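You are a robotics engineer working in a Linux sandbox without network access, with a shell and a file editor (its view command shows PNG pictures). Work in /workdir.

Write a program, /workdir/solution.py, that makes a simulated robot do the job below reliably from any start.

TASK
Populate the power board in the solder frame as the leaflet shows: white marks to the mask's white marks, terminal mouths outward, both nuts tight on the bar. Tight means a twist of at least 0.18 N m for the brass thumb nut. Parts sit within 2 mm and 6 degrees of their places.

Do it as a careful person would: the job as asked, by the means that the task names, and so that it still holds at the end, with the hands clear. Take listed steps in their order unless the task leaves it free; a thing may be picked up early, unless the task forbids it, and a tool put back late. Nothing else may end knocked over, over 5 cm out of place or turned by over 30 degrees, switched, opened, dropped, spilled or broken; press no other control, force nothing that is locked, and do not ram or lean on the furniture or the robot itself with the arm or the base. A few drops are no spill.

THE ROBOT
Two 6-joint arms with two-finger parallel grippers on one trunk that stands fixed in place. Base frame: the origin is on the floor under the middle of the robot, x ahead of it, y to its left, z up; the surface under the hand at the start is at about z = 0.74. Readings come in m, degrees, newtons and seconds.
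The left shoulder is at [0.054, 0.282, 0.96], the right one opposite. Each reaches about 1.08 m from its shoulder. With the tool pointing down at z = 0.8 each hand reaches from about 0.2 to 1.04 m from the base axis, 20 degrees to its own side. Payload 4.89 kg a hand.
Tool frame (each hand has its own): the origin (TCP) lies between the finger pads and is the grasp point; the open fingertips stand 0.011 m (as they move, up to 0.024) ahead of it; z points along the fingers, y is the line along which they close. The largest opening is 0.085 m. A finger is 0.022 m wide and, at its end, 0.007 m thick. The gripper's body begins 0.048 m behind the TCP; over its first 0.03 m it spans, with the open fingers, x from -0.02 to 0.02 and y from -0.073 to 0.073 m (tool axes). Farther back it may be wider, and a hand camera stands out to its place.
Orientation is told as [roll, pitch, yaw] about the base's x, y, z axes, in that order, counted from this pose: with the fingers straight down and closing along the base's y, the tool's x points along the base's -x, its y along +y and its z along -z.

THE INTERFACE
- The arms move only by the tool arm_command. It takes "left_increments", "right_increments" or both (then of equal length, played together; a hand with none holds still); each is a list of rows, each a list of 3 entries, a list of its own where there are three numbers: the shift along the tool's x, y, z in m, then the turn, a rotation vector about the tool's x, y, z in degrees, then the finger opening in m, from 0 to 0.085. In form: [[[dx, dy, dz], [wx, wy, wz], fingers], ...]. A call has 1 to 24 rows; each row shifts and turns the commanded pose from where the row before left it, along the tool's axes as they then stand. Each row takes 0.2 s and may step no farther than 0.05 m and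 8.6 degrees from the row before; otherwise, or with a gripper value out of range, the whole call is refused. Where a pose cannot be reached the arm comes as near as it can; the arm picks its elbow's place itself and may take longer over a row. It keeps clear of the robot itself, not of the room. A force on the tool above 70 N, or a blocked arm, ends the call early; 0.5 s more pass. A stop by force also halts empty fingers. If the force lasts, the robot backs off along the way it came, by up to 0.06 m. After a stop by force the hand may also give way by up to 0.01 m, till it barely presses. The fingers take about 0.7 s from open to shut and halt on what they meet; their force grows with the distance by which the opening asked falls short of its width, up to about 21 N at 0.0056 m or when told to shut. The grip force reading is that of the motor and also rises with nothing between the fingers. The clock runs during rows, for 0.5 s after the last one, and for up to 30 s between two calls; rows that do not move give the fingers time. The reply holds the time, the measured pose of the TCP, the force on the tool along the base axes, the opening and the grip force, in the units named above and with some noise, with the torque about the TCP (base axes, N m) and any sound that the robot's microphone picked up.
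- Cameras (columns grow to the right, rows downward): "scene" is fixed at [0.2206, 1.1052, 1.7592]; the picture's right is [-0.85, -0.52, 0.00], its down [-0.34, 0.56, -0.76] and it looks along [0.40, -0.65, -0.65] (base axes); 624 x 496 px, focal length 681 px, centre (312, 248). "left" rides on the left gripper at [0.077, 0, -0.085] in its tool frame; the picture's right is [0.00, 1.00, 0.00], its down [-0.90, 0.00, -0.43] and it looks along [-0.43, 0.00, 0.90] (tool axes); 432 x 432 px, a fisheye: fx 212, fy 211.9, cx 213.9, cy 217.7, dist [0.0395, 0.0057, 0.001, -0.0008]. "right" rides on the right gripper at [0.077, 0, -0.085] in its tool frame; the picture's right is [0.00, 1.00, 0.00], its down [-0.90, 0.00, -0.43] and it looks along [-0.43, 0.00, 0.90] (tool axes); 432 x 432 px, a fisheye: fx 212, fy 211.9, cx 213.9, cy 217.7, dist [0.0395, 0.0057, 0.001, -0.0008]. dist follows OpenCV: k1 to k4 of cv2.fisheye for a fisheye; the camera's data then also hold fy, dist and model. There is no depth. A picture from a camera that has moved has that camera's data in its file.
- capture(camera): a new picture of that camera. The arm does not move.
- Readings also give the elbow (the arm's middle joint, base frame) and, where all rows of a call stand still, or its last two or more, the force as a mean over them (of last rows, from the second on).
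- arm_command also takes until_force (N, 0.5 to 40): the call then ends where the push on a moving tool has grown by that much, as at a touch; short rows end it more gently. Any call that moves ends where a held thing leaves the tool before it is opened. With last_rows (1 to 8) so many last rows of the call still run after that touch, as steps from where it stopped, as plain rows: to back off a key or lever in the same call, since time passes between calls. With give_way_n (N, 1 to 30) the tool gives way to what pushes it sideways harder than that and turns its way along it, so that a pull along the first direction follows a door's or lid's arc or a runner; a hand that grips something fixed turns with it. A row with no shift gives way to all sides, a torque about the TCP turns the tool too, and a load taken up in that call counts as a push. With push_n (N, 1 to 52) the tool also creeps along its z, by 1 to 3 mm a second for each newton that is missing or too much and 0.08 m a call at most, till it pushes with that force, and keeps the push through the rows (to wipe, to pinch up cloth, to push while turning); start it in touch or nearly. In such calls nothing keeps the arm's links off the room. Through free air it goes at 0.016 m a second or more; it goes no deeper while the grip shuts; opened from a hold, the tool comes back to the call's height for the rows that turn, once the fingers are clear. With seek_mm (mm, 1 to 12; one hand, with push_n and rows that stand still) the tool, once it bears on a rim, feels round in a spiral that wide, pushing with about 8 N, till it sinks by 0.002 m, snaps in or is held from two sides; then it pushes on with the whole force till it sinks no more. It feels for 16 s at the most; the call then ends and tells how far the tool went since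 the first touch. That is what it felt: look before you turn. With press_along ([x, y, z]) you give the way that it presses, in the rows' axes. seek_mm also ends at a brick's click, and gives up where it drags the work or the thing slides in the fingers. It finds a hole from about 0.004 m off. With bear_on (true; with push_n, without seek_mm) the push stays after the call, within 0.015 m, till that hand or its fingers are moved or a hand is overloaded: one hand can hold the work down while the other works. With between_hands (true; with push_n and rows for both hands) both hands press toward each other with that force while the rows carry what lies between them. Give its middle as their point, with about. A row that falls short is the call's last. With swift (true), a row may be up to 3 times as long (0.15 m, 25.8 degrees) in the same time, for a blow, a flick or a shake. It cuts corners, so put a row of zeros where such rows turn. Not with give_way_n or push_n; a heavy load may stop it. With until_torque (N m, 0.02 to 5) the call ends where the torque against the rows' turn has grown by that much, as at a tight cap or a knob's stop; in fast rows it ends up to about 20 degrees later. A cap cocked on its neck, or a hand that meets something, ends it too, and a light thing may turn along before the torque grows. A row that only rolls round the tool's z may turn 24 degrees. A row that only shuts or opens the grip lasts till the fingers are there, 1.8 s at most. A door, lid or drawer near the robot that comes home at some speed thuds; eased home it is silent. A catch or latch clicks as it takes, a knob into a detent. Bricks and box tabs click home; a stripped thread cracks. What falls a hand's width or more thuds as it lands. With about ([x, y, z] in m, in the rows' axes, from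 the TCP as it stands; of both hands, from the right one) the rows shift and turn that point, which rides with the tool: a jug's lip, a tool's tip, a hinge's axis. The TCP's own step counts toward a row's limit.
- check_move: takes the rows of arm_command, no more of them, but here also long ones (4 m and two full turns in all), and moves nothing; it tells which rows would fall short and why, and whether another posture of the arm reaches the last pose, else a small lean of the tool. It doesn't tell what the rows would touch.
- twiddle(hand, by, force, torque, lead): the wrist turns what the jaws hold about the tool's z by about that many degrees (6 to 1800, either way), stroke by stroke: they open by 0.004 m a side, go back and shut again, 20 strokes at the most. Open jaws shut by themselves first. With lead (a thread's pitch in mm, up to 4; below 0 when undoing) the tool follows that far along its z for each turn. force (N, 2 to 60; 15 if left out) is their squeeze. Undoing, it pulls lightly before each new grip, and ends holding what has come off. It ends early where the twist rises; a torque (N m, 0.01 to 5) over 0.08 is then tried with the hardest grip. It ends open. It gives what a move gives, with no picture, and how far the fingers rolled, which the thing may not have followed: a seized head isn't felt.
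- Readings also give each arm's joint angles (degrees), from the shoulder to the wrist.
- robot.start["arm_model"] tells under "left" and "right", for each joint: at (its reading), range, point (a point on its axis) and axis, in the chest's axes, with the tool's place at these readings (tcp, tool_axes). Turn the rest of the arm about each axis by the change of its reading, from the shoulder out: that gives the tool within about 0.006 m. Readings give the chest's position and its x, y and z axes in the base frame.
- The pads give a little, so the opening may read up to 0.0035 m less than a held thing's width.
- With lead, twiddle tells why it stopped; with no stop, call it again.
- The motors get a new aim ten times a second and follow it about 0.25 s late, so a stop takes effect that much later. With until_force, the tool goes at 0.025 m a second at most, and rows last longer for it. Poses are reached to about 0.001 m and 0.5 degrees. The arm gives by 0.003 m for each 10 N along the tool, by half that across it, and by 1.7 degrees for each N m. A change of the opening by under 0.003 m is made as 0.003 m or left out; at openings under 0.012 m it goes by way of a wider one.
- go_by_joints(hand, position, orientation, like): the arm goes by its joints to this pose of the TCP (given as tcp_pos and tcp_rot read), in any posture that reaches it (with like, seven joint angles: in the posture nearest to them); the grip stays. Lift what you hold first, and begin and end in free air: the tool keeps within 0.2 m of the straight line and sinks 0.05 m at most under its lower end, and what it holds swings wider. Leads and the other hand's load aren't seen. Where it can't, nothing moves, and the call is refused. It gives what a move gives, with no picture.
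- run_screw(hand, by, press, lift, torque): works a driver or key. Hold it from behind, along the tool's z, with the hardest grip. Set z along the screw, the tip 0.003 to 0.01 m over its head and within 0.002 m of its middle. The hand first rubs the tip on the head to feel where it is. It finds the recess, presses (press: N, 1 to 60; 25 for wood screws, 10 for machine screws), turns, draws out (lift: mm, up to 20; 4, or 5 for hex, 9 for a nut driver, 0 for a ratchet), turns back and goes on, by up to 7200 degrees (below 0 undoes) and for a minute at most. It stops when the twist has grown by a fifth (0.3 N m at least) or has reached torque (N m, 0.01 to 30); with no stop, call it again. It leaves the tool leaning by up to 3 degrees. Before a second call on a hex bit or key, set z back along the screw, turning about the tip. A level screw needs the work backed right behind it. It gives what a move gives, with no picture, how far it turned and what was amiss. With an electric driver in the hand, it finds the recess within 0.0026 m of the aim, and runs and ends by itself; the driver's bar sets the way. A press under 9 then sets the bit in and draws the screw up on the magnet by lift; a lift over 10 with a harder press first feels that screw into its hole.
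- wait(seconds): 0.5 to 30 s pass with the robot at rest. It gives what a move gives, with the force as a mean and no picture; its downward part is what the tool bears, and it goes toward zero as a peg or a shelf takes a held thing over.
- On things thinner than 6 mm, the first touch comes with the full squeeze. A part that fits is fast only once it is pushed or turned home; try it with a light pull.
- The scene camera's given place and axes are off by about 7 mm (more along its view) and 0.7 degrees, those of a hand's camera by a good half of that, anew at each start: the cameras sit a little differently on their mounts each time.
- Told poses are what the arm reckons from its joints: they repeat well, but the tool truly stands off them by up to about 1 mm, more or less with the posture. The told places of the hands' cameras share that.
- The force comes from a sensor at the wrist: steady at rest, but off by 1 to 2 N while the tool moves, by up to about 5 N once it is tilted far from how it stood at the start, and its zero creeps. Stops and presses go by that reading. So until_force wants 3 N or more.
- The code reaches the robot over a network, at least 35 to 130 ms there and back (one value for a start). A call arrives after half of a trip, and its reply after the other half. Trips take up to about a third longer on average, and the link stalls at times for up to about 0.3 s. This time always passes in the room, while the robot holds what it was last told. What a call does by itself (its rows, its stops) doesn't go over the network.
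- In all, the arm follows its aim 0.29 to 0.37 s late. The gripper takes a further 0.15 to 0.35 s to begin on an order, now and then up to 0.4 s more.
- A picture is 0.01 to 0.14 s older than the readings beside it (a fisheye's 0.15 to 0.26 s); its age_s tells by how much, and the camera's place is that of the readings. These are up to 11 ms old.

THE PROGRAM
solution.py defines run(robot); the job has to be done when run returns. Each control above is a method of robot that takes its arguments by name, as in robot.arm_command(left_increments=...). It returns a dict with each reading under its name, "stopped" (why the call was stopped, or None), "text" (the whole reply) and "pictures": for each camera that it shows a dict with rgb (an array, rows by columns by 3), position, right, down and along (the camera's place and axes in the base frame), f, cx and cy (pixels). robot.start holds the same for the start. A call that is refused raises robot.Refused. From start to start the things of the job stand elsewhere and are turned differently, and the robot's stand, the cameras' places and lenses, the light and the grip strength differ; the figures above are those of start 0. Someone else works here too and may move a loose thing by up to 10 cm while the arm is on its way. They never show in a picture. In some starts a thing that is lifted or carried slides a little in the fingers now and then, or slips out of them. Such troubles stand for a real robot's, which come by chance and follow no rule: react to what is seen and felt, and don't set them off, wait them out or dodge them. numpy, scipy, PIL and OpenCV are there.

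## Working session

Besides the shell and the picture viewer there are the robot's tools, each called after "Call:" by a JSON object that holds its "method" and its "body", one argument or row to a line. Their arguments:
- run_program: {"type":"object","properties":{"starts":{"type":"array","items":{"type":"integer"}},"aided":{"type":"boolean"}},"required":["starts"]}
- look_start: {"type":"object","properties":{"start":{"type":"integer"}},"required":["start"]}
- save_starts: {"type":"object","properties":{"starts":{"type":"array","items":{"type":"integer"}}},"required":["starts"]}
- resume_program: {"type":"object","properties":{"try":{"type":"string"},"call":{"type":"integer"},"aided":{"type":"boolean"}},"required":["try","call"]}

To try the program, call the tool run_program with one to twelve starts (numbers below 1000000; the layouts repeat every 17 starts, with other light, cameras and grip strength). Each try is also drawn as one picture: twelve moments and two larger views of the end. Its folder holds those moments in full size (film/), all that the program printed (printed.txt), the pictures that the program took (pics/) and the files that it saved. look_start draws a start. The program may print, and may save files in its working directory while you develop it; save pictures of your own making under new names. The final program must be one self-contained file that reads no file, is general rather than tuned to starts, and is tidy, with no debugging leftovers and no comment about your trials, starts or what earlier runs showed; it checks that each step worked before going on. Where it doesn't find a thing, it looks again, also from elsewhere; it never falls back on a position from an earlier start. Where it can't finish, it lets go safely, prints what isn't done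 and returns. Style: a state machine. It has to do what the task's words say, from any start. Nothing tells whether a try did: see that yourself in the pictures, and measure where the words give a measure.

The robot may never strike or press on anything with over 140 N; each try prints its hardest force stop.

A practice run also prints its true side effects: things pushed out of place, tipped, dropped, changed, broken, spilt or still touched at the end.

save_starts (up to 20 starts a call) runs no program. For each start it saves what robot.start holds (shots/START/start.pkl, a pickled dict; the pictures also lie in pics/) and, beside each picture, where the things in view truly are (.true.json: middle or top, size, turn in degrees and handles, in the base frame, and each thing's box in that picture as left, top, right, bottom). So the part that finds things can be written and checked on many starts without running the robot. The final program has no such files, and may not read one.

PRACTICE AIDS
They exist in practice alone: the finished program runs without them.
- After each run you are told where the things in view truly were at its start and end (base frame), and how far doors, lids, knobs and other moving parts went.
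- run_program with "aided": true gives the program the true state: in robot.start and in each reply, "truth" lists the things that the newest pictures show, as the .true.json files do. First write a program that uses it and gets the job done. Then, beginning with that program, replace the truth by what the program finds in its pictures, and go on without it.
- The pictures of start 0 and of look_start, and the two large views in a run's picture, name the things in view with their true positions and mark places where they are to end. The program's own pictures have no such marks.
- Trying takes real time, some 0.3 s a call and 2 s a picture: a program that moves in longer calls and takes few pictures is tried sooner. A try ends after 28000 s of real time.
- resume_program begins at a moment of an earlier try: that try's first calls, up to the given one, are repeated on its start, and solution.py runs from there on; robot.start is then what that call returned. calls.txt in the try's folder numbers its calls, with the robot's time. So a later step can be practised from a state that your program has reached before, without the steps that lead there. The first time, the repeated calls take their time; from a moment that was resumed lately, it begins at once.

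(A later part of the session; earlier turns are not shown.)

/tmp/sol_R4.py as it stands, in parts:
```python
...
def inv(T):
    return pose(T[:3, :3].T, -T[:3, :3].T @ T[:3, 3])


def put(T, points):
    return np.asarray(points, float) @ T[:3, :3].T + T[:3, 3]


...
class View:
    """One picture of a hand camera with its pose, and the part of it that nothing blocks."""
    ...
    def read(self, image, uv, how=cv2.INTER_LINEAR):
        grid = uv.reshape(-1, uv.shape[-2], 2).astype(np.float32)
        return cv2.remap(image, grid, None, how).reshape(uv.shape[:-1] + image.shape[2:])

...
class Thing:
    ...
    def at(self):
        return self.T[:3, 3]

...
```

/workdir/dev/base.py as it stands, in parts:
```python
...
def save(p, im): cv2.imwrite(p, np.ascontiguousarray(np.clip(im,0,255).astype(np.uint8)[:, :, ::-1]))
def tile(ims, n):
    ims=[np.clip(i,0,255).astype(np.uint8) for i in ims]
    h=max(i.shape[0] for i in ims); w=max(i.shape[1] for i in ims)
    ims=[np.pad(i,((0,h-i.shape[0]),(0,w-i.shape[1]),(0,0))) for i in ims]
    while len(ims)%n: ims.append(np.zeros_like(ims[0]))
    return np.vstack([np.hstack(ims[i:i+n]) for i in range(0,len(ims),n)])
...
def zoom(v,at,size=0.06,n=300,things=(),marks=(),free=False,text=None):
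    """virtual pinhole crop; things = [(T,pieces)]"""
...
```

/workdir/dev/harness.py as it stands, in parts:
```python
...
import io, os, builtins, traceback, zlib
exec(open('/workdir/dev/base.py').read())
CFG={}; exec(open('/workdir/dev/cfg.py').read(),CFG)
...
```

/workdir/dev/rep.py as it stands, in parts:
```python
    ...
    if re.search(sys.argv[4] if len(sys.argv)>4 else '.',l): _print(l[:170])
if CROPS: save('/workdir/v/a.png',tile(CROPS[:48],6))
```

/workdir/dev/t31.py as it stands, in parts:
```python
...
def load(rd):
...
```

Call:
{"method": "run_program", "body": {
  "starts": [118,120,121,124,125,126]
}}

```text
start 118: the program ran to its end; ended at 1837 s after 852 calls; force stops 0; side effects: none; picture: runs/046_start118/film.png
truly, at the start (base frame, m): solder frame middle [0.84, -0.027, 0.769], turned -93.0 degrees; blue transformer middle [0.823, 0.463, 0.756], turned -160.0 degrees; large black capacitor middle [0.813, 0.335, 0.752], turned -90.0 degrees; large black capacitor middle [0.747, -0.423, 0.753], turned 20.0 degrees; upright copper choke middle [0.688, -0.196, 0.765], turned -69.0 degrees; red film capacitor middle [0.669, -0.422, 0.746], turned 97.0 degrees; red film capacitor middle [0.731, 0.411, 0.746], turned -19.0 degrees; purple capacitor middle [0.973, -0.191, 0.749], turned 88.0 degrees; purple capacitor middle [0.71, 0.16, 0.749], turned -19.0 degrees; black relay middle [0.756, 0.5, 0.753], turned -47.0 degrees; black relay middle [0.617, -0.295, 0.753], turned 137.0 degrees; grey terminal block middle [0.633, -0.041, 0.747], turned 79.0 degrees; grey terminal block middle [0.778, -0.461, 0.747], turned 43.0 degrees; bare power board middle [1.012, 0.329, 0.757], turned 6.0 degrees; brown placement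 mask middle [0.94, -0.361, 0.757], turned 169.0 degrees; blue hold-down bar middle [0.69, -0.029, 0.747], turned 91.0 degrees
truly, at the end (base frame, m): solder frame middle [0.84, -0.028, 0.769], turned -93.0 degrees; blue transformer middle [0.843, 0.042, 0.762], turned -93.0 degrees; large black capacitor middle [0.887, 0.05, 0.766], turned -4.0 degrees; large black capacitor middle [0.885, 0.013, 0.766], turned -3.0 degrees; upright copper choke middle [0.88, -0.073, 0.763], turned -93.0 degrees; red film capacitor middle [0.841, 0.002, 0.759], turned -3.0 degrees; red film capacitor middle [0.878, -0.11, 0.759], turned 87.0 degrees; purple capacitor middle [0.838, -0.066, 0.762], turned 87.0 degrees; purple capacitor middle [0.836, -0.104, 0.762], turned -3.0 degrees; black relay middle [0.797, 0.0, 0.759], turned -93.0 degrees; black relay middle [0.794, -0.051, 0.759], turned -93.0 degrees; grey terminal block middle [0.792, -0.1, 0.759], turned -93.0 degrees; grey terminal block middle [0.8, 0.049, 0.759], turned -93.0 degrees; bare power board middle [0.84, -0.028, 0.765], turned -93.0 degrees; brown placement mask middle [0.839, -0.028, 0.77], turned -93.0 degrees; blue hold-down bar middle [0.796, -0.025, 0.78], turned 87.0 degrees
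Step 2: the board is in its place.
Step 3: the mask is in its place.
Step 4: the choke is in its place.
Step 4: the large capacitor is in its place.
Step 4: the large capacitor is in its place.
Step 5: the film capacitor is in its place.
Step 5: the film capacitor is in its place.
Step 5: the transformer is in its place.
Step 6: the purple capacitor is in its place.
Step 6: the purple capacitor is in its place.
Step 7: the terminal is in its place.
Step 7: the terminal is in its place.
Step 7: the relay is in its place.
Step 7: the relay is in its place.
Step 8: the bar is in its place.
The nut holds a twist of 0.27 N m after 6.1 turns.
Step 9: the nut is in its place.
The nut holds a twist of 0.26 N m after 6.4 turns.
Step 9: the nut is in its place.

start 120: the program ran to its end; ended at 1914 s after 875 calls; force stops 0; side effects: none; picture: runs/046_start120/film.png
truly, at the start (base frame, m): solder frame middle [0.842, 0.17, 0.769], turned -85.0 degrees; blue transformer middle [0.644, 0.328, 0.756], turned 141.0 degrees; large black capacitor middle [0.606, 0.514, 0.753], turned 71.0 degrees; large black capacitor middle [0.662, 0.135, 0.753], turned 113.0 degrees; upright copper choke middle [0.619, -0.242, 0.757], turned 131.0 degrees; red film capacitor middle [0.613, -0.175, 0.746], turned -70.0 degrees; red film capacitor middle [0.66, 0.193, 0.746], turned 126.0 degrees; purple capacitor middle [0.805, -0.299, 0.749], turned 89.0 degrees; purple capacitor middle [0.801, 0.621, 0.749], turned -51.0 degrees; black relay middle [0.7, 0.347, 0.747], turned -42.0 degrees; black relay middle [0.648, 0.067, 0.753], turned -165.0 degrees; grey terminal block middle [0.631, 0.414, 0.747], turned 72.0 degrees; grey terminal block middle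 [0.69, -0.007, 0.747], turned 86.0 degrees; bare power board middle [0.939, 0.482, 0.757], turned -98.0 degrees; brown placement mask middle [0.905, -0.154, 0.757], turned -90.0 degrees; blue hold-down bar middle [0.714, 0.143, 0.747], turned -91.0 degrees
truly, at the end (base frame, m): solder frame middle [0.842, 0.17, 0.769], turned -85.0 degrees; blue transformer middle [0.836, 0.239, 0.762], turned -85.0 degrees; large black capacitor middle [0.878, 0.253, 0.766], turned 6.0 degrees; large black capacitor middle [0.881, 0.216, 0.766], turned 6.0 degrees; upright copper choke middle [0.888, 0.13, 0.763], turned 95.0 degrees; red film capacitor middle [0.839, 0.199, 0.759], turned -175.0 degrees; red film capacitor middle [0.892, 0.094, 0.759], turned -85.0 degrees; purple capacitor middle [0.845, 0.132, 0.762], turned 94.0 degrees; purple capacitor middle [0.848, 0.094, 0.762], turned 4.0 degrees; black relay middle [0.796, 0.192, 0.759], turned -85.0 degrees; black relay middle [0.801, 0.14, 0.759], turned -85.0 degrees; grey terminal block middle [0.805, 0.091, 0.759], turned -85.0 degrees; grey terminal block middle [0.792, 0.24, 0.759], turned -85.0 degrees; bare power board middle [0.842, 0.17, 0.765], turned -85.0 degrees; brown placement mask middle [0.842, 0.17, 0.77], turned -85.0 degrees; blue hold-down bar middle [0.797, 0.166, 0.78], turned -85.0 degrees
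Step 2: the board is in its place.
Step 3: the mask is in its place.
Step 4: the choke is in its place.
Step 4: the large capacitor is in its place.
Step 4: the large capacitor is in its place.
Step 5: the film capacitor is in its place.
Step 5: the film capacitor is in its place.
Step 5: the transformer is in its place.
Step 6: the purple capacitor is in its place.
Step 6: the purple capacitor is in its place.
Step 7: the terminal is in its place.
Step 7: the terminal is in its place.
Step 7: the relay is in its place.
Step 7: the relay is in its place.
Step 8: the bar is in its place.
The nut holds a twist of 0.43 N m after 6.7 turns.
Step 9: the nut is in its place.
The nut holds a twist of 0.36 N m after 6.7 turns.
Step 9: the nut is in its place.

start 121: the program ran to its end; ended at 2079 s after 945 calls; force stops 0; side effects: none; picture: runs/046_start121/film.png
truly, at the start (base frame, m): solder frame middle [0.87, 0.119, 0.769], turned -100.0 degrees; blue transformer middle [0.648, 0.249, 0.756], turned 162.0 degrees; large black capacitor middle [0.614, 0.321, 0.753], turned 115.0 degrees; large black capacitor middle [0.609, -0.155, 0.753], turned 120.0 degrees; upright copper choke middle [0.64, 0.07, 0.757], turned 54.0 degrees; red film capacitor middle [0.746, -0.053, 0.746], turned 78.0 degrees; red film capacitor middle [0.705, 0.053, 0.746], turned 106.0 degrees; purple capacitor middle [0.763, -0.302, 0.749], turned -119.0 degrees; purple capacitor middle [0.724, 0.259, 0.749], turned -63.0 degrees; black relay middle [0.78, 0.506, 0.753], turned 90.0 degrees; black relay middle [0.702, -0.383, 0.753], turned 170.0 degrees; grey terminal block middle [0.68, 0.518, 0.747], turned -23.0 degrees; grey terminal block middle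 [0.802, -0.209, 0.747], turned -80.0 degrees; bare power board middle [0.9, 0.469, 0.757], turned 93.0 degrees; brown placement mask middle [0.975, -0.286, 0.757], turned 117.0 degrees; blue hold-down bar middle [0.739, 0.117, 0.747], turned -91.0 degrees
truly, at the end (base frame, m): solder frame middle [0.869, 0.119, 0.769], turned -100.0 degrees; blue transformer middle [0.882, 0.188, 0.762], turned -100.0 degrees; large black capacitor middle [0.926, 0.191, 0.766], turned -10.0 degrees; large black capacitor middle [0.92, 0.154, 0.766], turned -11.0 degrees; upright copper choke middle [0.904, 0.07, 0.769], turned -100.0 degrees; red film capacitor middle [0.875, 0.149, 0.759], turned -10.0 degrees; red film capacitor middle [0.898, 0.033, 0.759], turned -100.0 degrees; purple capacitor middle [0.863, 0.082, 0.762], turned 80.0 degrees; purple capacitor middle [0.856, 0.044, 0.762], turned -10.0 degrees; black relay middle [0.822, 0.102, 0.759], turned -100.0 degrees; black relay middle [0.83, 0.153, 0.759], turned -100.0 degrees; grey terminal block middle [0.84, 0.201, 0.759], turned -100.0 degrees; grey terminal block middle [0.813, 0.054, 0.759], turned -100.0 degrees; bare power board middle [0.87, 0.119, 0.765], turned -100.0 degrees; brown placement mask middle [0.87, 0.12, 0.77], turned -100.0 degrees; blue hold-down bar middle [0.826, 0.127, 0.78], turned -100.0 degrees
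Step 2: the board is in its place.
Step 3: the mask is in its place.
Step 4: the choke is in its place.
Step 4: the large capacitor is in its place.
Step 4: the large capacitor is in its place.
Step 5: the film capacitor is in its place.
Step 5: the film capacitor is in its place.
Setback in state lift: the transformer slipped out
Step 5: the transformer is in its place.
Step 6: the purple capacitor is in its place.
Step 6: the purple capacitor is in its place.
Step 7: the terminal is in its place.
Step 7: the terminal is in its place.
Step 7: the relay is in its place.
Step 7: the relay is in its place.
Step 8: the bar is in its place.
The nut holds a twist of 0.27 N m after 6.4 turns.
Step 9: the nut is in its place.
The nut holds a twist of 0.31 N m after 7.2 turns.
Step 9: the nut is in its place.

start 124: the program ran to its end; ended at 2234 s after 1004 calls; force stops 0; side effects: none; picture: runs/046_start124/film.png
truly, at the start (base frame, m): solder frame middle [0.9, 0.058, 0.769], turned -97.0 degrees; blue transformer middle [0.829, 0.531, 0.756], turned 4.0 degrees; large black capacitor middle [0.731, 0.075, 0.753], turned -96.0 degrees; large black capacitor middle [0.684, -0.078, 0.753], turned -115.0 degrees; upright copper choke middle [1.034, -0.009, 0.757], turned 136.0 degrees; red film capacitor middle [0.736, -0.42, 0.746], turned -145.0 degrees; red film capacitor middle [0.678, 0.264, 0.746], turned 128.0 degrees; purple capacitor middle [0.673, -0.109, 0.749], turned 103.0 degrees; purple capacitor middle [0.66, 0.371, 0.749], turned 140.0 degrees; black relay middle [0.796, 0.471, 0.753], turned -25.0 degrees; black relay middle [0.678, -0.281, 0.753], turned 107.0 degrees; grey terminal block middle [0.711, 0.456,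 0.752], turned -83.0 degrees; grey terminal block middle [0.804, -0.369, 0.747], turned 129.0 degrees; bare power board middle [0.93, 0.389, 0.757], turned -89.0 degrees; brown placement mask middle [0.944, -0.259, 0.757], turned -88.0 degrees; blue hold-down bar middle [0.769, 0.099, 0.747], turned -88.0 degrees
truly, at the end (base frame, m): solder frame middle [0.899, 0.057, 0.769], turned -97.0 degrees; blue transformer middle [0.907, 0.127, 0.762], turned -97.0 degrees; large black capacitor middle [0.951, 0.132, 0.766], turned -5.0 degrees; large black capacitor middle [0.947, 0.095, 0.766], turned -7.0 degrees; upright copper choke middle [0.936, 0.01, 0.763], turned 83.0 degrees; red film capacitor middle [0.932, -0.027, 0.759], turned 83.0 degrees; red film capacitor middle [0.902, 0.087, 0.759], turned -7.0 degrees; purple capacitor middle [0.89, -0.018, 0.762], turned -7.0 degrees; purple capacitor middle [0.894, 0.02, 0.762], turned 84.0 degrees; black relay middle [0.858, 0.088, 0.759], turned -96.0 degrees; black relay middle [0.853, 0.036, 0.759], turned -97.0 degrees; grey terminal block middle [0.864, 0.137, 0.759], turned -96.0 degrees; grey terminal block middle [0.846, -0.012, 0.759], turned -96.0 degrees; bare power board middle [0.899, 0.057, 0.765], turned -97.0 degrees; brown placement mask middle [0.899, 0.057, 0.77], turned -97.0 degrees; blue hold-down bar middle [0.855, 0.063, 0.78], turned -96.0 degrees
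Step 2: the board is in its place.
Step 3: the mask is in its place.
Step 4: the choke is in its place.
Step 4: the large capacitor is in its place.
Step 4: the large capacitor is in its place.
Step 5: the film capacitor is in its place.
Step 5: the film capacitor is in its place.
Step 5: the transformer is in its place.
Step 6: the purple capacitor is in its place.
Step 6: the purple capacitor is in its place.
Step 7: the terminal is in its place.
Step 7: the terminal is in its place.
Step 7: the relay is in its place.
Step 7: the relay is in its place.
Step 8: the bar is in its place.
The nut holds a twist of 0.27 N m after 6.7 turns.
Step 9: the nut is in its place.
The nut holds a twist of 0.27 N m after 6.8 turns.
Step 9: the nut is in its place.

start 125: the program ran to its end; ended at 2897 s after 1314 calls; force stops 0; side effects: none; picture: runs/046_start125/film.png
truly, at the start (base frame, m): solder frame middle [0.86, 0.178, 0.769], turned 105.0 degrees; blue transformer middle [0.755, 0.589, 0.756], turned -126.0 degrees; large black capacitor middle [0.639, 0.607, 0.753], turned -52.0 degrees; large black capacitor middle [0.609, -0.006, 0.753], turned -167.0 degrees; upright copper choke middle [0.778, -0.011, 0.757], turned 23.0 degrees; red film capacitor middle [0.621, 0.098, 0.746], turned 74.0 degrees; red film capacitor middle [0.798, 0.467, 0.746], turned -89.0 degrees; purple capacitor middle [0.636, 0.043, 0.749], turned 113.0 degrees; purple capacitor middle [0.825, 0.409, 0.749], turned -35.0 degrees; black relay middle [0.629, 0.528, 0.753], turned 36.0 degrees; black relay middle [0.765, -0.277, 0.747], turned -152.0 degrees; grey terminal block middle [0.628, 0.39, 0.747], turned 157.0 degrees; grey terminal block middle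 [0.804, -0.169, 0.747], turned -89.0 degrees; bare power board middle [0.992, 0.493, 0.757], turned -172.0 degrees; brown placement mask middle [0.914, -0.13, 0.757], turned -87.0 degrees; blue hold-down bar middle [0.71, 0.15, 0.747], turned -90.0 degrees
truly, at the end (base frame, m): solder frame middle [0.858, 0.178, 0.769], turned 106.0 degrees; blue transformer middle [0.878, 0.111, 0.762], turned 106.0 degrees; large black capacitor middle [0.829, 0.125, 0.766], turned -165.0 degrees; large black capacitor middle [0.839, 0.09, 0.766], turned -165.0 degrees; upright copper choke middle [0.806, 0.208, 0.763], turned -74.0 degrees; red film capacitor middle [0.867, 0.149, 0.759], turned -164.0 degrees; red film capacitor middle [0.796, 0.244, 0.759], turned -74.0 degrees; purple capacitor middle [0.849, 0.215, 0.762], turned -76.0 degrees; purple capacitor middle [0.839, 0.251, 0.762], turned -165.0 degrees; black relay middle [0.894, 0.215, 0.759], turned 106.0 degrees; black relay middle [0.908, 0.165, 0.759], turned 106.0 degrees; grey terminal block middle [0.881, 0.262, 0.759], turned 106.0 degrees; grey terminal block middle [0.921, 0.118, 0.759], turned 106.0 degrees; bare power board middle [0.859, 0.178, 0.765], turned 106.0 degrees; brown placement mask middle [0.859, 0.178, 0.77], turned 106.0 degrees; blue hold-down bar middle [0.902, 0.191, 0.78], turned -74.0 degrees
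Step 2: the board is in its place.
Setback in state lift: the mask slipped out
Step 3: the mask is in its place.
Step 4: the choke is in its place.
Setback in state put_aside: the spot is not free
Step 4: the large capacitor is in its place.
Step 4: the large capacitor is in its place.
Step 5: the film capacitor is in its place.
Step 5: the film capacitor is in its place.
Step 5: the transformer is in its place.
Step 6: the purple capacitor is in its place.
Step 6: the purple capacitor is in its place.
Step 7: the terminal is in its place.
Step 7: the terminal is in its place.
Step 7: the relay is in its place.
Step 7: the relay is in its place.
Step 8: the bar is in its place.
Setback in state lift: the nut slipped out
The nut holds a twist of 0.37 N m after 6.3 turns.
Step 9: the nut is in its place.
Setback in state lift: the nut slipped out
The nut holds a twist of 0.32 N m after 6.1 turns.
Step 9: the nut is in its place.

start 126: the program ran to its end; ended at 2217 s after 1055 calls; force stops 0; side effects: none; picture: runs/046_start126/film.png
truly, at the start (base frame, m): solder frame middle [0.872, 0.061, 0.769], turned -86.0 degrees; blue transformer middle [0.608, 0.38, 0.756], turned 166.0 degrees; large black capacitor middle [0.632, 0.254, 0.752], turned 17.0 degrees; large black capacitor middle [0.639, -0.089, 0.753], turned 13.0 degrees; upright copper choke middle [0.627, -0.237, 0.748], turned 130.0 degrees; red film capacitor middle [0.598, -0.282, 0.746], turned 136.0 degrees; red film capacitor middle [0.649, 0.215, 0.746], turned 24.0 degrees; purple capacitor middle [0.684, -0.273, 0.763], turned -120.0 degrees; purple capacitor middle [0.731, 0.514, 0.749], turned -43.0 degrees; black relay middle [0.633, 0.175, 0.753],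 turned 28.0 degrees; black relay middle [0.674, 0.024, 0.753], turned -137.0 degrees; grey terminal block middle [0.941, 0.274, 0.747], turned -178.0 degrees; grey terminal block middle [0.709, -0.404, 0.747], turned 36.0 degrees; bare power board middle [0.925, 0.434, 0.757], turned 128.0 degrees; brown placement mask middle [0.929, -0.362, 0.757], turned -164.0 degrees; blue hold-down bar middle [0.738, 0.084, 0.747], turned -97.0 degrees
truly, at the end (base frame, m): solder frame middle [0.871, 0.061, 0.769], turned -86.0 degrees; blue transformer middle [0.866, 0.132, 0.762], turned -86.0 degrees; large black capacitor middle [0.911, 0.107, 0.766], turned 4.0 degrees; large black capacitor middle [0.909, 0.144, 0.766], turned 5.0 degrees; upright copper choke middle [0.917, 0.022, 0.763], turned 94.0 degrees; red film capacitor middle [0.92, -0.015, 0.759], turned 94.0 degrees; red film capacitor middle [0.869, 0.091, 0.759], turned 4.0 degrees; purple capacitor middle [0.877, -0.014, 0.762], turned 3.0 degrees; purple capacitor middle [0.874, 0.024, 0.762], turned 94.0 degrees; black relay middle [0.825, 0.085, 0.759], turned -86.0 degrees; black relay middle [0.829, 0.033, 0.759], turned -86.0 degrees; grey terminal block middle [0.833, -0.016, 0.759], turned -86.0 degrees; grey terminal block middle [0.822, 0.133, 0.759], turned -86.0 degrees; bare power board middle [0.871, 0.061, 0.765], turned -86.0 degrees; brown placement mask middle [0.871, 0.061, 0.77], turned -86.0 degrees; blue hold-down bar middle [0.827, 0.059, 0.78], turned -86.0 degrees
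Step 2: the board is in its place.
Step 3: the mask is in its place.
Step 4: the choke is in its place.
Step 4: the large capacitor is in its place.
Step 4: the large capacitor is in its place.
Setback in state hand_over: the film capacitor slipped out
Step 5: the film capacitor is in its place.
Step 5: the film capacitor is in its place.
Step 5: the transformer is in its place.
Step 6: the purple capacitor is in its place.
Step 6: the purple capacitor is in its place.
Step 7: the terminal is in its place.
Step 7: the terminal is in its place.
Step 7: the relay is in its place.
Step 7: the relay is in its place.
Step 8: the bar is in its place.
The nut holds a twist of 0.39 N m after 6.1 turns.
Step 9: the nut is in its place.
The nut holds a twist of 0.45 N m after 6.1 turns.
Step 9: the nut is in its place.
```

```bash
cd /workdir; ls runs/046_start121 runs/046_start121/film; ls runs/046_start121/pics | wc -l; head -5 runs/046_start121/calls.txt | cut -c1-300; cat runs/046_start121/printed.txt | head -5; ls runs/046_start121/pics | grep png | tr '\n' ' ' | cut -c1-2500
```

```text
runs/046_start121:
calls.txt
film
film.png
pics
printed.txt
solution.py

runs/046_start121/film:
00_0s.png
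01_37s.png
02_122s.png
03_215s.png
04_324s.png
05_466s.png
06_729s.png
07_1013s.png
08_1249s.png
09_1460s.png
10_1803s.png
11_2079s.png
522
1 2.4 s arm_command
2 4.8 s arm_command
3 4.9 s capture
4 7.4 s arm_command
5 7.5 s capture
Step 2: the board is in its place.
Step 3: the mask is in its place.
Step 4: the choke is in its place.
Step 4: the large capacitor is in its place.
Step 4: the large capacitor is in its place.
000_left.png 000_right.png 000_scene.png 003_left.png 006_left.png 008_left.png 011_left.png 013_left.png 016_left.png 020_right.png 022_right.png 025_right.png 027_right.png 030_right.png 032_right.png 035_right.png 037_right.png 040_right.png 042_right.png 045_right.png 047_right.png 052_left.png 054_left.png 057_left.png 059_left.png 062_left.png 064_left.png 067_left.png 069_left.png 072_left.png 076_left.png 082_left.png 085_left.png 091_left.png 095_right.png 097_right.png 099_right.png 1003_right.png 102_right.png 107_right.png 110_right.png 115_right.png 118_right.png 120_right.png 122_right.png 124_right.png 128_left.png 135_left.png 137_left.png 144_left.png 146_left.png 149_right.png 154_left.png 155_left.png 158_left.png 161_right.png 166_left.png 167_left.png 169_left.png 172_right.png 177_left.png 178_left.png 180_left.png 183_right.png 188_left.png 196_left.png 198_left.png 200_left.png 202_left.png 204_left.png 206_left.png 209_left.png 211_left.png 213_left.png 218_right.png 224_right.png 226_right.png 229_left.png 236_left.png 237_right.png 241_left.png 248_left.png 250_left.png 252_left.png 254_left.png 256_left.png 258_left.png 260_left.png 264_right.png 270_right.png 272_right.png 276_left.png 282_left.png 283_right.png 287_left.png 296_left.png 298_left.png 300_left.png 302_left.png 304_left.png 306_left.png 308_left.png 311_left.png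 316_left.png 318_left.png 321_right.png 327_right.png 328_left.png 334_right.png 339_right.png 341_right.png 343_right.png 345_right.png 347_right.png 349_right.png 351_right.png 353_right.png 356_right.png 361_right.png 363_right.png 366_left.png 372_left.png 373_right.png 378_left.png 384_left.png 386_left.png 388_left.png 390_left.png 392_left.png 394_left.png 396_left.png 398_left.png 402_left.png 409_left.png 411_left.png 413_left.png 415_left.png 417_left.png 419_left.png 422_left.png 424_left.png 430_left.png 432_left.png 437_left.png 439_left.png 441_left.png 443_left.png 446_left.png 449_right.png 451_right.png 453_right.png 455_right.png 457_right.png 459_right.png 462_right.png 464_right.png 468_right.png 473_right.png 475_right.png 478_left.png 484_left.png 485_right.png 489_left.png 510_left.png 512_left.png 514_left.png 516_left.png 518_left.png 520_left.png 522_left.png 530_left.png 532_left.png 538_left.png 540_left.png 542_left.png 544_left.png 546_left.png 548_left.png 550_left.png 553_right.png 559_right.png 561_right.png 564_left.png 570_left.png 571_right.png 575_left.png 582_left.png
```

View /workdir/runs/046_start121/film.png

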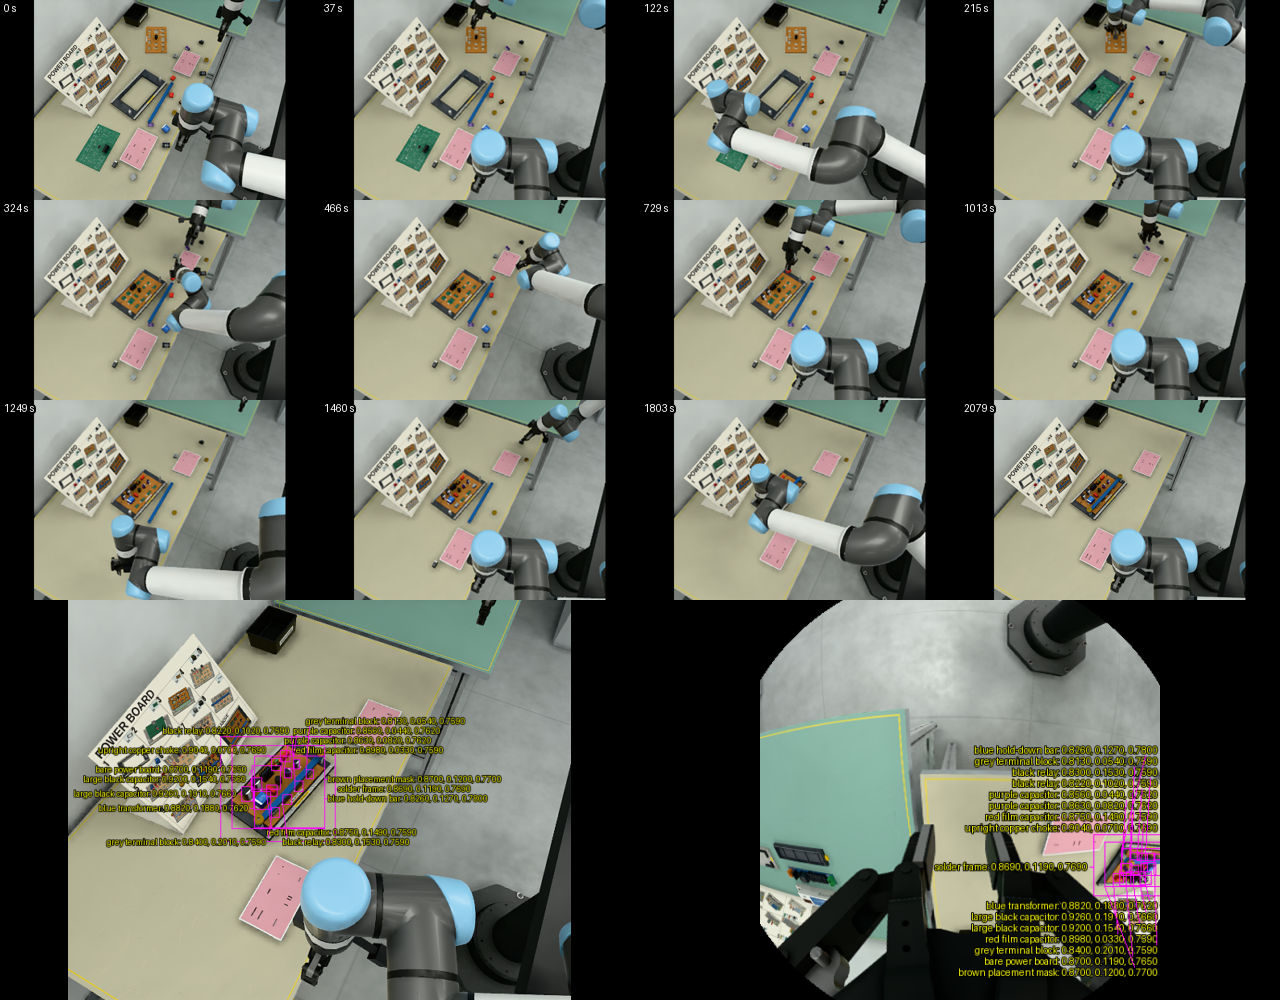

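```bash
cd /workdir && cat runs/046_start121/pics/198_left.json; cat > /tmp/c1.py <<'EOF'
exec(open('/workdir/dev/base.py').read())
import os
rd=sys.argv[1]; at=np.array(eval(sys.argv[2])); lo,hi=int(sys.argv[3]),int(sys.argv[4]); step=int(sys.argv[5]) if len(sys.argv)>5 else 1
ims=[]
for p in sorted(glob.glob(f'/workdir/runs/{rd}/pics/*t.png'),key=lambda p:int(os.path.basename(p).split('_')[0])):
    n=int(os.path.basename(p).split('_')[0])
    if not lo<=n<=hi: continue
    d=json.load(open(p[:-3]+'json')); d['rgb']=cv2.imread(p)[:,:,::-1]
    v=View(d); q=put(inv(v.T),at[None])[0]
    if np.linalg.norm(q)<0.23 and q[2]/np.linalg.norm(q)>0.6: ims.append(zoom(v,at,0.07,200,text=os.path.basename(p)[:-4]))
print(len(ims)); save('/workdir/v/a.png',tile(ims[::step][:35],7))
EOF
python3 /tmp/c1.py 046_start121 "[0.904,0.07,0.767]" 120 1100 2
```

```text
{"position": [0.9234, 0.2114, 0.8744], "right": [0.866, -0.5, -0.0023], "down": [-0.3488, -0.6074, 0.7138], "along": [-0.3584, -0.6173, -0.7004], "f": 212.0, "cx": 213.9, "cy": 217.7, "fy": 211.9, "dist": [0.0395, 0.0057, 0.001, -0.0008], "model": "fisheye", "age_s": 0.195}69
```

View /workdir/v/a.png

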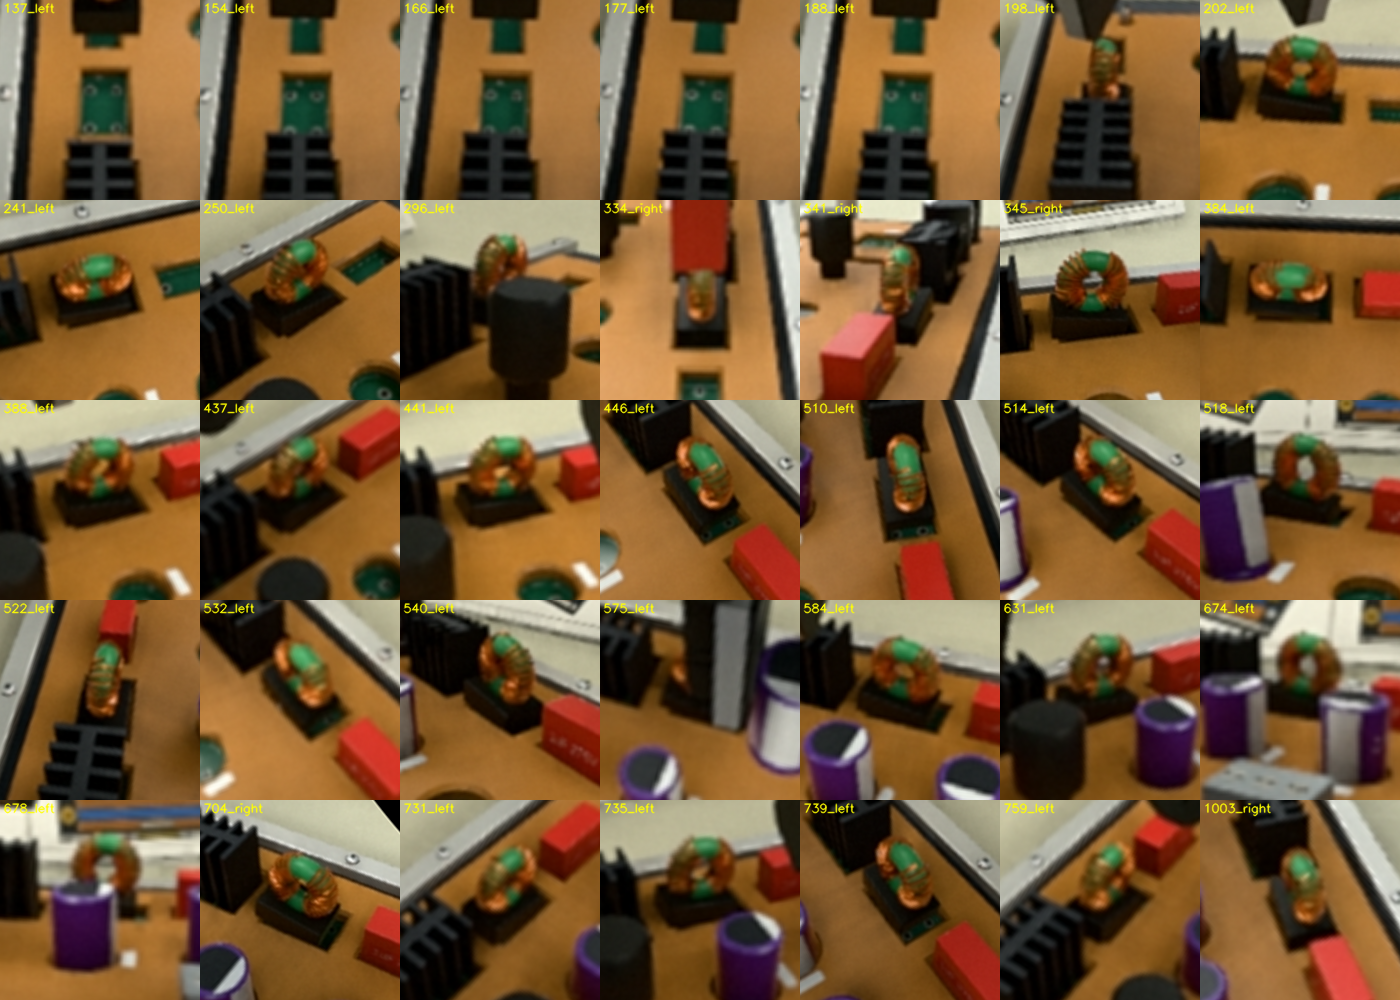

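```bash
cd /workdir && sed -n 101,196p src/i_job.py; sed -n 258,478p src/i_job.py
```

```text
    def calibrate(self):
        """Find the frame, and on it how each camera truly sits on its hand."""
        self.surveys += 1
        if self.surveys > MOST_SURVEYS / 2:
            return "finish"
        views = self.overview(0.03 * (self.surveys - 1))
        self.world.map_table(views)
        T, score = match_flat(FRAME, chart(views, PLATE_TOP * MM, FRAME.colour))
        for arm in list(self.arms.values())[::-1]:
            far = views_of(T[:3, 3], [view for view in views if view.arm is arm])
            close = self.pictures(T[:3, 3] + 0.15 * (arm.rest[1, 3] - T[1, 3]) * Y, 0.17, 6, [arm.side])
            share, T, mount = fit_mount(T, close + far)
            if score < 0.25 or share < 0.58:
                return "calibrate"
            arm.mount, arm.blur = mount, 2
            views += close
            for view in views:
                view.mount(view.arm.mount)
        self.world.things = [Thing(FRAME, orient(FRAME, T, close)[0], FINE)]
        self.world.map_table(views)
        self.take_stock(views)
        return "choose"

    def take_stock(self, views):
        world = self.world
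        world.things = [thing for thing in world.things if thing.kind is FRAME or thing.seat is not None]
        world.failed_grips = world.failed_grips[-1:]
        for kind in (FOAM, BAR, MASK, BOARD):
            if not world.all(kind):
                world.find_large(kind, views, HEIGHTS if self.step.kind is kind and self.step.tries else (0.0,))
        world.find_parts(views, world.frame.at, 2.0)
        if self.step.kind in PARTS and all(thing.kind is not self.step.kind for thing in world.loose_parts()):
            world.suspect(self.step.kind, views, world.frame.at, 2.0)
        self.station = choose_station(world)

    def survey(self):
        """Look over the whole table again, from other places."""
        self.surveys += 1
        if self.surveys > MOST_SURVEYS:
            return "finish"
        views = self.overview(0.05 * (self.surveys % 3 - 1))
        views += self.pictures(self.world.frame.at, 0.17, 3)
        self.find_frame_in(views)
        self.take_stock(views)
        return "choose"

    def find_frame_in(self, views):
        world = self.world
        if world.fit_frame(views_of(world.frame.at, views), True):
            return True
        masked = any(mask.seat is not None for mask in world.all(MASK))
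        kind = MASK if masked else FRAME
        T, score = match_flat(kind, chart(views, (MASK_TOP if masked else PLATE_TOP) * MM, kind.colour))
        was = world.frame.T
        world.move_frame(min(level(T, 0.0) @ FRAME.turns, key=lambda turned: angle_between(turned, was)))
        if score > 0.15 and world.fit_frame(views_of(world.frame.at, views), True):
            return True
        world.move_frame(was)
        return False

    def find_frame(self):
        """The frame is not where it was: look for it with a free hand."""
        busy = [arm for arm in self.arms.values() if arm.held]
        sides = [busy[0].partner.side] if busy else SIDES
        self.step.tries += 1
        if self.find_frame_in(self.pictures(self.world.frame.at, 0.2, 3, sides)) and self.step.tries < MOST_TRIES:
            return "carry" if busy else "choose"
        return "set_down" if busy else "survey"

    def choose(self):
        """Choose the thing for the leaflet's next step; before the frame fills, fetch what it would hem in."""
        self.aside, self.spot = False, None
        if self.todo and self.step.tries >= MOST_TRIES:
            return "finish"
        if self.review_due or not self.todo:
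            return "review" if self.review_due else "finish"
        if self.step.kind in PARTS and self.early is None:
            self.early = [part for part in self.world.loose_parts() if hemmed_in(self.world, part, self.todo)]
        while self.early:
            self.thing, self.aside, self.step.tries = self.early.pop(), True, 0
            if self.thing in self.world.things:
                return "look"
        self.aside = False
        self.step.tries += 1
        kind, loose = self.step.kind, [thing for thing in self.world.things if thing.seat is None]
        needed = sum(step.kind is kind for step in self.todo)
        fitting = sorted((thing for thing in loose if thing.kind is kind), key=lambda thing: -thing.merit)[:needed]
        unsure = [thing for thing in loose if thing.kind in PARTS and thing.doubt > FINE
                  and thing.kind.shades[0] == kind.shades[0]]
        if not fitting + unsure:
            return "survey"
        if self.step.tries % 4 == 0:
            fitting = fitting[::-1]
        self.thing = (fitting + sorted(unsure, key=lambda thing: thing.merit))[0]
        return "look"

                          key=lambda other: thing.distance(other.at))
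            if self.aside or not blockers + near or not blockers and self.step.tries % 3 == 0:
                return "choose" if thing.kind in (BOARD, MASK) or world.in_window(thing) else "shove"
            self.thing, self.aside = (blockers + near)[self.step.tries // 3 % len(blockers or near)], True
            return "look"
        self.use(self.arms[plan[1]])
        self.grip = plan[2]
        return "pick"

    def shove(self):
        """With shut fingers, push the thing out to where the fingers can go round it."""
        plan = plan_shove(self.world, self.thing)
        if plan is None:
            return "choose"
        side, tool, step = plan
        arm = self.use(self.arms[side])
        arm.opening = 0.0
        arm.travel(within_reach(side, tool @ shift(0, 0, -0.035)))
        if arm.feel(tool) < 3 * MM:
            arm.feel(shift(step) @ tool, 6.0)
            self.thing.T, self.thing.doubt = shift(0.8 * (arm.T - tool)[:3, 3]) @ self.thing.T, ROUGH
        arm.aim = arm.T
        arm.rise()
        return "look_again"

    def pick(self):
        """Come over the thing, make sure that it is still there, take it and lift it."""
        arm, thing, width = self.arm, self.thing, self.grip.widths[0]
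        relief, goal = Relief(self.world, thing.at, thing), thing.T @ self.grip.tools
        plays = np.array([0.012, 0.009, 0.007, PICK_PLAY]) + 2 * self.grip.rake
        play = next((play for play in plays if relief.room(goal, gripper_points(width, play))[0] > MM), plays[-1])
        arm.opening = float(min(width + play, WIDEST))
        arm.travel(within_reach(arm.side, goal[0] @ shift(0, 0, -0.04)))
        if not self.world.in_window(thing) and not self.world.confirm(thing, arm.look()):
            return "look_again"
        goal = thing.T @ self.grip.tools[0]
        arm.follow([within_reach(arm.side, goal @ shift(0, 0, -0.028))])
        stuck = self.world.tray_of(thing)
        if arm.feel(goal) > 3 * MM or not arm.shut(thing, width, hardest=bool(stuck)):
            self.world.failed_grips.append(goal)
            arm.fingers(width + play)
            arm.back_off(0.035)
            return "look_again"
        return "draw_out" if stuck else "lift"

    def draw_out(self):
        """Draw a part's leads out of the foam with a steady pull, while the other hand holds the tray down."""
        arm, holder = self.arm, self.arm.partner
        pin = plan_pin(self.world, holder.side, self.thing, arm.T, arm.width)
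        if pin is None:
            return "lift"
        (tool, lever), idle, pulls = pin, arm.force[2], [0.0]
        holder.opening = 0.0
        holder.travel(holder.lifted(tool @ shift(0, 0, -0.08)), still=0)
        holder.follow([tool @ shift(0, 0, -0.025)])
        holder.feel(tool @ shift(0, 0, 0.004))
        try:
            holder.send([], still=5, push_n=min(17 / lever, 48), press_along=(-holder.T[2, :3]).tolist(), bear_on=True)
            while len(pulls) < 40 and (len(pulls) < 4 or max(pulls[-3:]) > 4.5):
                step = np.clip((11 + 0.2 * len(pulls) - pulls[-1]) * 0.3, -1, 2.5) * MM
                arm.send([raised(arm.aim, step)], still=14 if pulls[-1] > 4.5 else 3)
                pulls.append(idle - arm.force[2])
        finally:
            holder.back_off(0.08)
            holder.aim = holder.T
            holder.park()
        if max(pulls[-3:]) > 4.5:
            arm.let_go()
        self.thing.tray = None
        arm.rise()
        return "inspect" if arm.held else "look_again"

    def lift(self):
        """Lift the thing, and see that it has come up alone and how it sits in the fingers."""
        arm, thing = self.arm, self.thing
        start, place = arm.T, thing.at
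        if thing.kind in PARTS and all(tray.distance(place) > 0.01 for tray in self.world.all(FOAM)):
            arm.follow(plan_inland(self.world, arm.side, thing, arm.aim, arm.width), step=0.02, until_force=6.0)
        arm.rise()
        view = arm.look()
        if thing.kind in PARTS and not thing.tray:
            thing.tray = self.world.carried_tray(view, place, arm.T @ inv(start))
            if thing.tray:
                arm.feel(start)
                arm.let_go()
                arm.rise()
                return "plan"
        share, _ = arm.fit_grip([view], marks=self.spot is None)
        return "carry" if share > 0.55 else "inspect"

    def look_again(self):
        self.step.tries += 1
        return "finish" if self.step.tries >= MOST_TRIES else "survey" if self.step.tries == MOST_TRIES // 2 else "look"

    def carry(self):
        """Decide from how the thing sits in the fingers: put it down with this grip, or pass it to the other hand."""
        arm, goals = self.use(self.arm), self.goals()
        held, relief = Grips([inv(arm.grip)], [arm.width], [1.0]), Relief(self.world, goals[0][:3, 3], self.thing)
        value, which = rate_place(arm.side, goals, held, relief, -1.3 * MM if self.spot is None else -3 * MM, 0.0)
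        self.passing = None
        awkward = self.spot is None and self.passes < 3 and value[0] < (-0.9 if self.passes else -0.4)
        if awkward and self.thing.kind not in (BOARD, MASK):
            grips = grips_of(self.thing.kind, False)
            places = rate_place(arm.partner.side, goals, grips, relief, wary=self.thing.kind in PARTS)[0]
            pair = best_handover(self.thing.kind, arm.side, held, np.zeros(1), grips, places, self.station)
            if pair and pair[0] > value[0] + 0.8:
                self.passing = (grips[[pair[2]]], pair[3])
                return "hand_over"
        if value[0] < NO_WAY / 2:
            return "set_down"
        self.goal = inv(self.world.frame.T) @ goals[which[0]]
        return "put_in" if self.spot is None else "put_aside"

    def inspect(self):
        """Hold the thing before the other hand's camera to see how it sits in the fingers."""
        arm, other = self.arm, self.arm.partner
        views = [arm.look()]
        middle = arm.grip[:3, 3]
        for side, roll in ((1, 90), (-1, 90), (1, -90), (-1, -90)) if self.thing.kind in PARTS else ():
            lens = shift(middle) @ axes(Z * side, unit(Y * side - 0.2 * Z)) @ turn(Z, roll) @ shift(0, 0.017, -0.15)
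            lens[:3, :3] = Rotation.from_matrix(lens[:3, :3]).as_matrix()
            tools = [shift(-middle), shift(-middle) @ lens @ inv(pose(LENS_AXES, LENS))]
            T = meeting(self.thing.kind, *(tools if arm.side == "left" else tools[::-1]), self.station)
            if T is not None and grippers_clear((inv(tools[0]) @ tools[1])[None], arm.width, 0.076)[0]:
                arm.travel(T @ tools[0])
                views, other.opening = [arm.look()], WIDEST
                other.travel(T @ tools[1] @ shift(0, 0, -0.08), still=0)
                other.follow([T @ tools[1]], still=2)
                views.append(other.look())
                other.back_off(0.08)
                break
        share, _ = arm.fit_grip(views, wide=True, marks=self.spot is None)
        other.park()
        return "carry" if share > 0.5 else "set_down"

    def hand_over(self):
        """Pass the thing to the other hand, which takes it as it has to go in."""
        giver, taker, thing = self.arm, self.arm.partner, self.thing
        (grip, T), self.passes = self.passing, self.passes + 1
        planned, width = giver.grip, grip.widths[0]
        giver.travel(T @ inv(planned))
        views = [giver.look()]
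        taker.opening = float(width + 8 * MM)
        taker.travel(T @ grip.tools[0] @ shift(0, 0, -0.1), still=0)
        taker.follow([T @ grip.tools[0] @ shift(0, 0, -0.04)], still=2)
        share, offset = giver.fit_grip(views + [taker.look()])
        goal = shift(offset) @ thing.T @ grip.tools[0]
        clear = grippers_clear(inv(giver.T) @ thing.T @ grip.tools @ shift(0, 0, -1.5 * MM), giver.width, width)[0]
        slid = outline_gap(thing.kind, planned, giver.grip) > 1.5 * MM
        if share < 0.5 or slid and not clear or angle_between(planned, giver.grip) > 20:
            taker.back_off(0.07)
            taker.park()
            return "inspect" if share < 0.5 else "carry"
        taker.follow([goal @ shift(0, 0, -0.025)])
        short = taker.feel(goal, 3.5)
        thing.T = shift(offset) @ thing.T
        if short > 3 * MM or not taker.shut(thing, width):
            taker.fingers(width + 8 * MM)
            taker.back_off(0.1)
            taker.park()
            return "inspect"
        giver.let_go(8 * MM)
        self.arm = taker
        giver.back_off(0.04)
        share, _ = taker.fit_grip([taker.look(), giver.look()])
        giver.back_off(0.06)
        giver.park()
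        return "carry" if share > 0.5 else "inspect"

    def put_in(self):
        """Look at the frame and the grip once more from above the place, then lower the thing and feel it home."""
        world, arm, thing = self.world, self.arm, self.thing
        was, grip = world.frame.T @ self.goal @ inv(arm.grip), arm.grip
        arm.travel(arm.lifted(was))
        view = arm.look()
        if arm.fit_grip([view])[0] < 0.5 or outline_gap(thing.kind, grip, arm.grip) > 2.5 * MM:
            self.misses += 1
            return "inspect" if self.misses < 5 else "set_down"
        if thing.kind not in (BOARD, MASK) and not world.fit_frame([view]):
            return "find_frame"
        goal = world.frame.T @ self.goal @ inv(arm.grip)
        if apart(goal, was) > 4 * MM or angle_between(goal, was) > 15:
            return "carry"
        arm.follow([arm.lifted(goal, SAFE - 0.006)])
        if self.seat(goal):
            self.release = (arm, inv(world.frame.T) @ arm.T)
            arm.let_go()
            arm.rise()
            if thing.kind is NUT:
                thing.T = world.frame.T @ self.goal
            return "take_nut" if thing.kind is NUT else "check"
        arm.rise()
        self.misses, self.review_due = self.misses + 1, True
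        return "set_down" if self.misses > 3 else "find_frame" if thing.kind in LARGE else "inspect"

    def seat(self, goal):
        """Lower the held thing until it bears, and feel for the way in if it bears too high."""
        arm = self.arm

        def height():
            return arm.T[2, 3] - goal[2, 3]

        down, highest = (-arm.T[2, :3]).tolist(), 0.032 if self.thing.kind in LARGE else 0.016
        arm.feel(raised(goal, -1.5 * MM))
        if height() > 0.016:
            arm.follow([raised(goal, height() + 3 * MM)], still=3)
            arm.feel(raised(goal, -1.5 * MM))
        if HOME < height() < 0.016:
            arm.feel(raised(goal, -1.5 * MM), 8.0)
        if HOME < height() < 6 * MM and self.thing.kind.borders:
            axis, start = shift(self.thing.at), arm.aim
            for yaw in (6, 12, -6, -12, 18, -18):
                arm.follow([raised(axis @ turn(Z, yaw) @ inv(axis) @ start, 0.5 * MM)])
                arm.feel(raised(arm.aim, goal[2, 3] - arm.aim[2, 3] - 1.5 * MM))
                if height() < HOME:
                    break
        while HOME < height() < highest:
            highest = height() - 3 * MM
            arm.send([], still=3, push_n=8, seek_mm=3, press_along=down)
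        return -6 * MM < height() < HOME
```

```bash
cd /workdir && sed -n 195,300p src/g_arm.py; sed -n 100,190p runs/046_start121/calls.txt | awk '{printf "%s:%s%s ", $1,$2,substr($4,1,1)}'; cat > /tmp/c2.py <<'EOF'
exec(open('/workdir/dev/base.py').read())
import os
rd=sys.argv[1]; lo,hi=int(sys.argv[2]),int(sys.argv[3]); ims=[]
for p in sorted(glob.glob(f'/workdir/runs/{rd}/pics/*t.png'),key=lambda p:int(os.path.basename(p).split('_')[0])):
    n=int(os.path.basename(p).split('_')[0])
    if not lo<=n<=hi: continue
    im=cv2.resize(cv2.imread(p)[110:370,85:345,::-1],(230,230),interpolation=cv2.INTER_CUBIC); cv2.putText(im,os.path.basename(p)[:-4],(3,12),0,0.45,(255,255,0)); ims.append(im)
save('/workdir/v/a.png',tile(ims,6))
EOF
python3 /tmp/c2.py 046_start121 118 202
```

```text
    def look(self):
        """A colour-balanced picture with both grippers marked as blocked."""
        view = View(self.robot.capture(camera=self.side)["pictures"][self.side], self.mount)
        self.lenses.append(inv(self.T) @ view.told)
        lens = np.mean(self.lenses, 0)
        view.tool = view.told @ inv(pose(Rotation.from_matrix(lens[:3, :3]).as_matrix(), lens[:3, 3]))
        view.arm, other = self, self.partner
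        fingers = gripper_pieces(max(self.gap, self.width - MM) if self.held else self.gap)[:11]
        view = view.without([put(view.tool, piece) for piece in fingers], self.blur)
        if apart(other.T, self.T) < 0.3:
            view = view.without([put(other.T, piece) for piece in gripper_pieces(other.gap)], self.blur + 1)
        if self.cast is None:
            spots = view.project(block(np.arange(0.68, 0.95, 0.01), np.arange(-0.4, 0.6, 0.01), [TABLE]))
            colours = view.read(view.rgb, spots)[view.clear(spots)] + 1
            self.cast = view.table_tint(np.median(np.log(colours[:, ::2] / colours[:, 1:2]), 0), (0.05, 0.04, 0.03))[0]
        view.balance(self.cast)
        return view

    def fit_grip(self, views, wide=False, marks=True):
        """Refit how the held thing sits in the fingers, and with marks which way round; returns the share of its
        edges that agree, and the offset at which the other arm's camera sees it."""
        kind, pivot = self.held.kind, shift(0, 0, tip_reach(self.width) - 0.006)
        spread = np.r_[1.5 * MM, 0.4 * MM, 1.5 * MM, 0.012, 0.07, 0.012, [0.8 * MM] * 3]
        views = [view.moved(self.T @ inv(view.tool)) if view.arm is self else view for view in views]

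        def fit(grip, freedom=1.0):
            def place(x, k):
                return shift(x[6:] * (views[k].arm is not self)) @ self.T @ pivot @ twist(x) @ inv(pivot) @ grip

            x, share = fit_outline(views, kind.edges, place, spread * ([freedom] * 6 + [1] * 3), (4, 3, 2, 1.5))
            return share, pivot @ twist(x) @ inv(pivot) @ grip, x[6:]

        starts = [(0, 0, 0)] + wide * list(product((-4, 0, 4), (-4, 0, 4, 8), (-24, -12, 0, 12, 24)))
        fits = [fit(pivot @ shift(x * MM, 0, z * MM) @ turn(Y, a) @ inv(pivot) @ self.grip) for x, z, a in starts]
        loose = max(fits, key=lambda item: item[0] - 8 * outline_gap(kind, item[1], self.grip))
        firm = fit(self.grip, 0.06)
        share, grip, offset = firm if firm[0] > max(loose[0] - 0.08, 0.55) else loose
        if share > 0.45:
            views = [view if view.arm is self else view.moved(shift(-offset)) for view in views]
            self.held.T = self.T @ grip
            if marks and kind in PARTS:
                self.held.T = orient(kind, self.held.T, views, 0.3 + min(self.held.sureness, 0.6))[0]
            self.grip = inv(self.T) @ self.held.T
        return share, offset
100:252.4c 101:255.4a 102:255.5c 103:270.5a 104:274.6a 105:274.7c 106:275.8a 107:278.7a 108:280.3a 109:284.9a 110:286.9a 111:287.0c 112:292.9a 113:293.0c 114:294.1a 115:297.8a 116:299.4a 117:307.5a 118:309.5a 119:309.6c 120:315.1a 121:315.2c 122:320.3a 123:321.8a 124:322.0c 125:324.0a 126:331.3a 127:336.9a 128:337.0c 129:337.2c 130:342.8a 131:342.9c 132:348.0a 133:349.5a 134:349.7c 135:351.7a 136:359.2a 137:364.8a 138:364.9c 139:365.1c 140:370.8a 141:370.9c 142:376.0a 143:377.5a 144:377.7c 145:379.7a 146:387.2a 147:392.8a 148:392.9c 149:393.1c 150:398.8a 151:398.9c 152:404.0a 153:405.6a 154:405.7c 155:407.7a 156:415.9a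 157:421.5a 158:421.6c 159:422.7a 160:426.4a 161:428.1a 162:440.8a 163:442.2a 164:444.0a 165:444.1c 166:447.0a 167:447.1c 168:451.3a 169:451.4c 170:453.8a 171:453.9c 172:457.0a 173:457.1c 174:461.3a 175:461.5c 176:465.7a 177:465.8c 178:470.0a 179:470.1c 180:473.2a 181:473.3c 182:488.0a 183:489.5a 184:493.0a 185:493.1c 186:494.1a 187:497.1a 188:498.6a 189:504.7a 190:506.4a 
```

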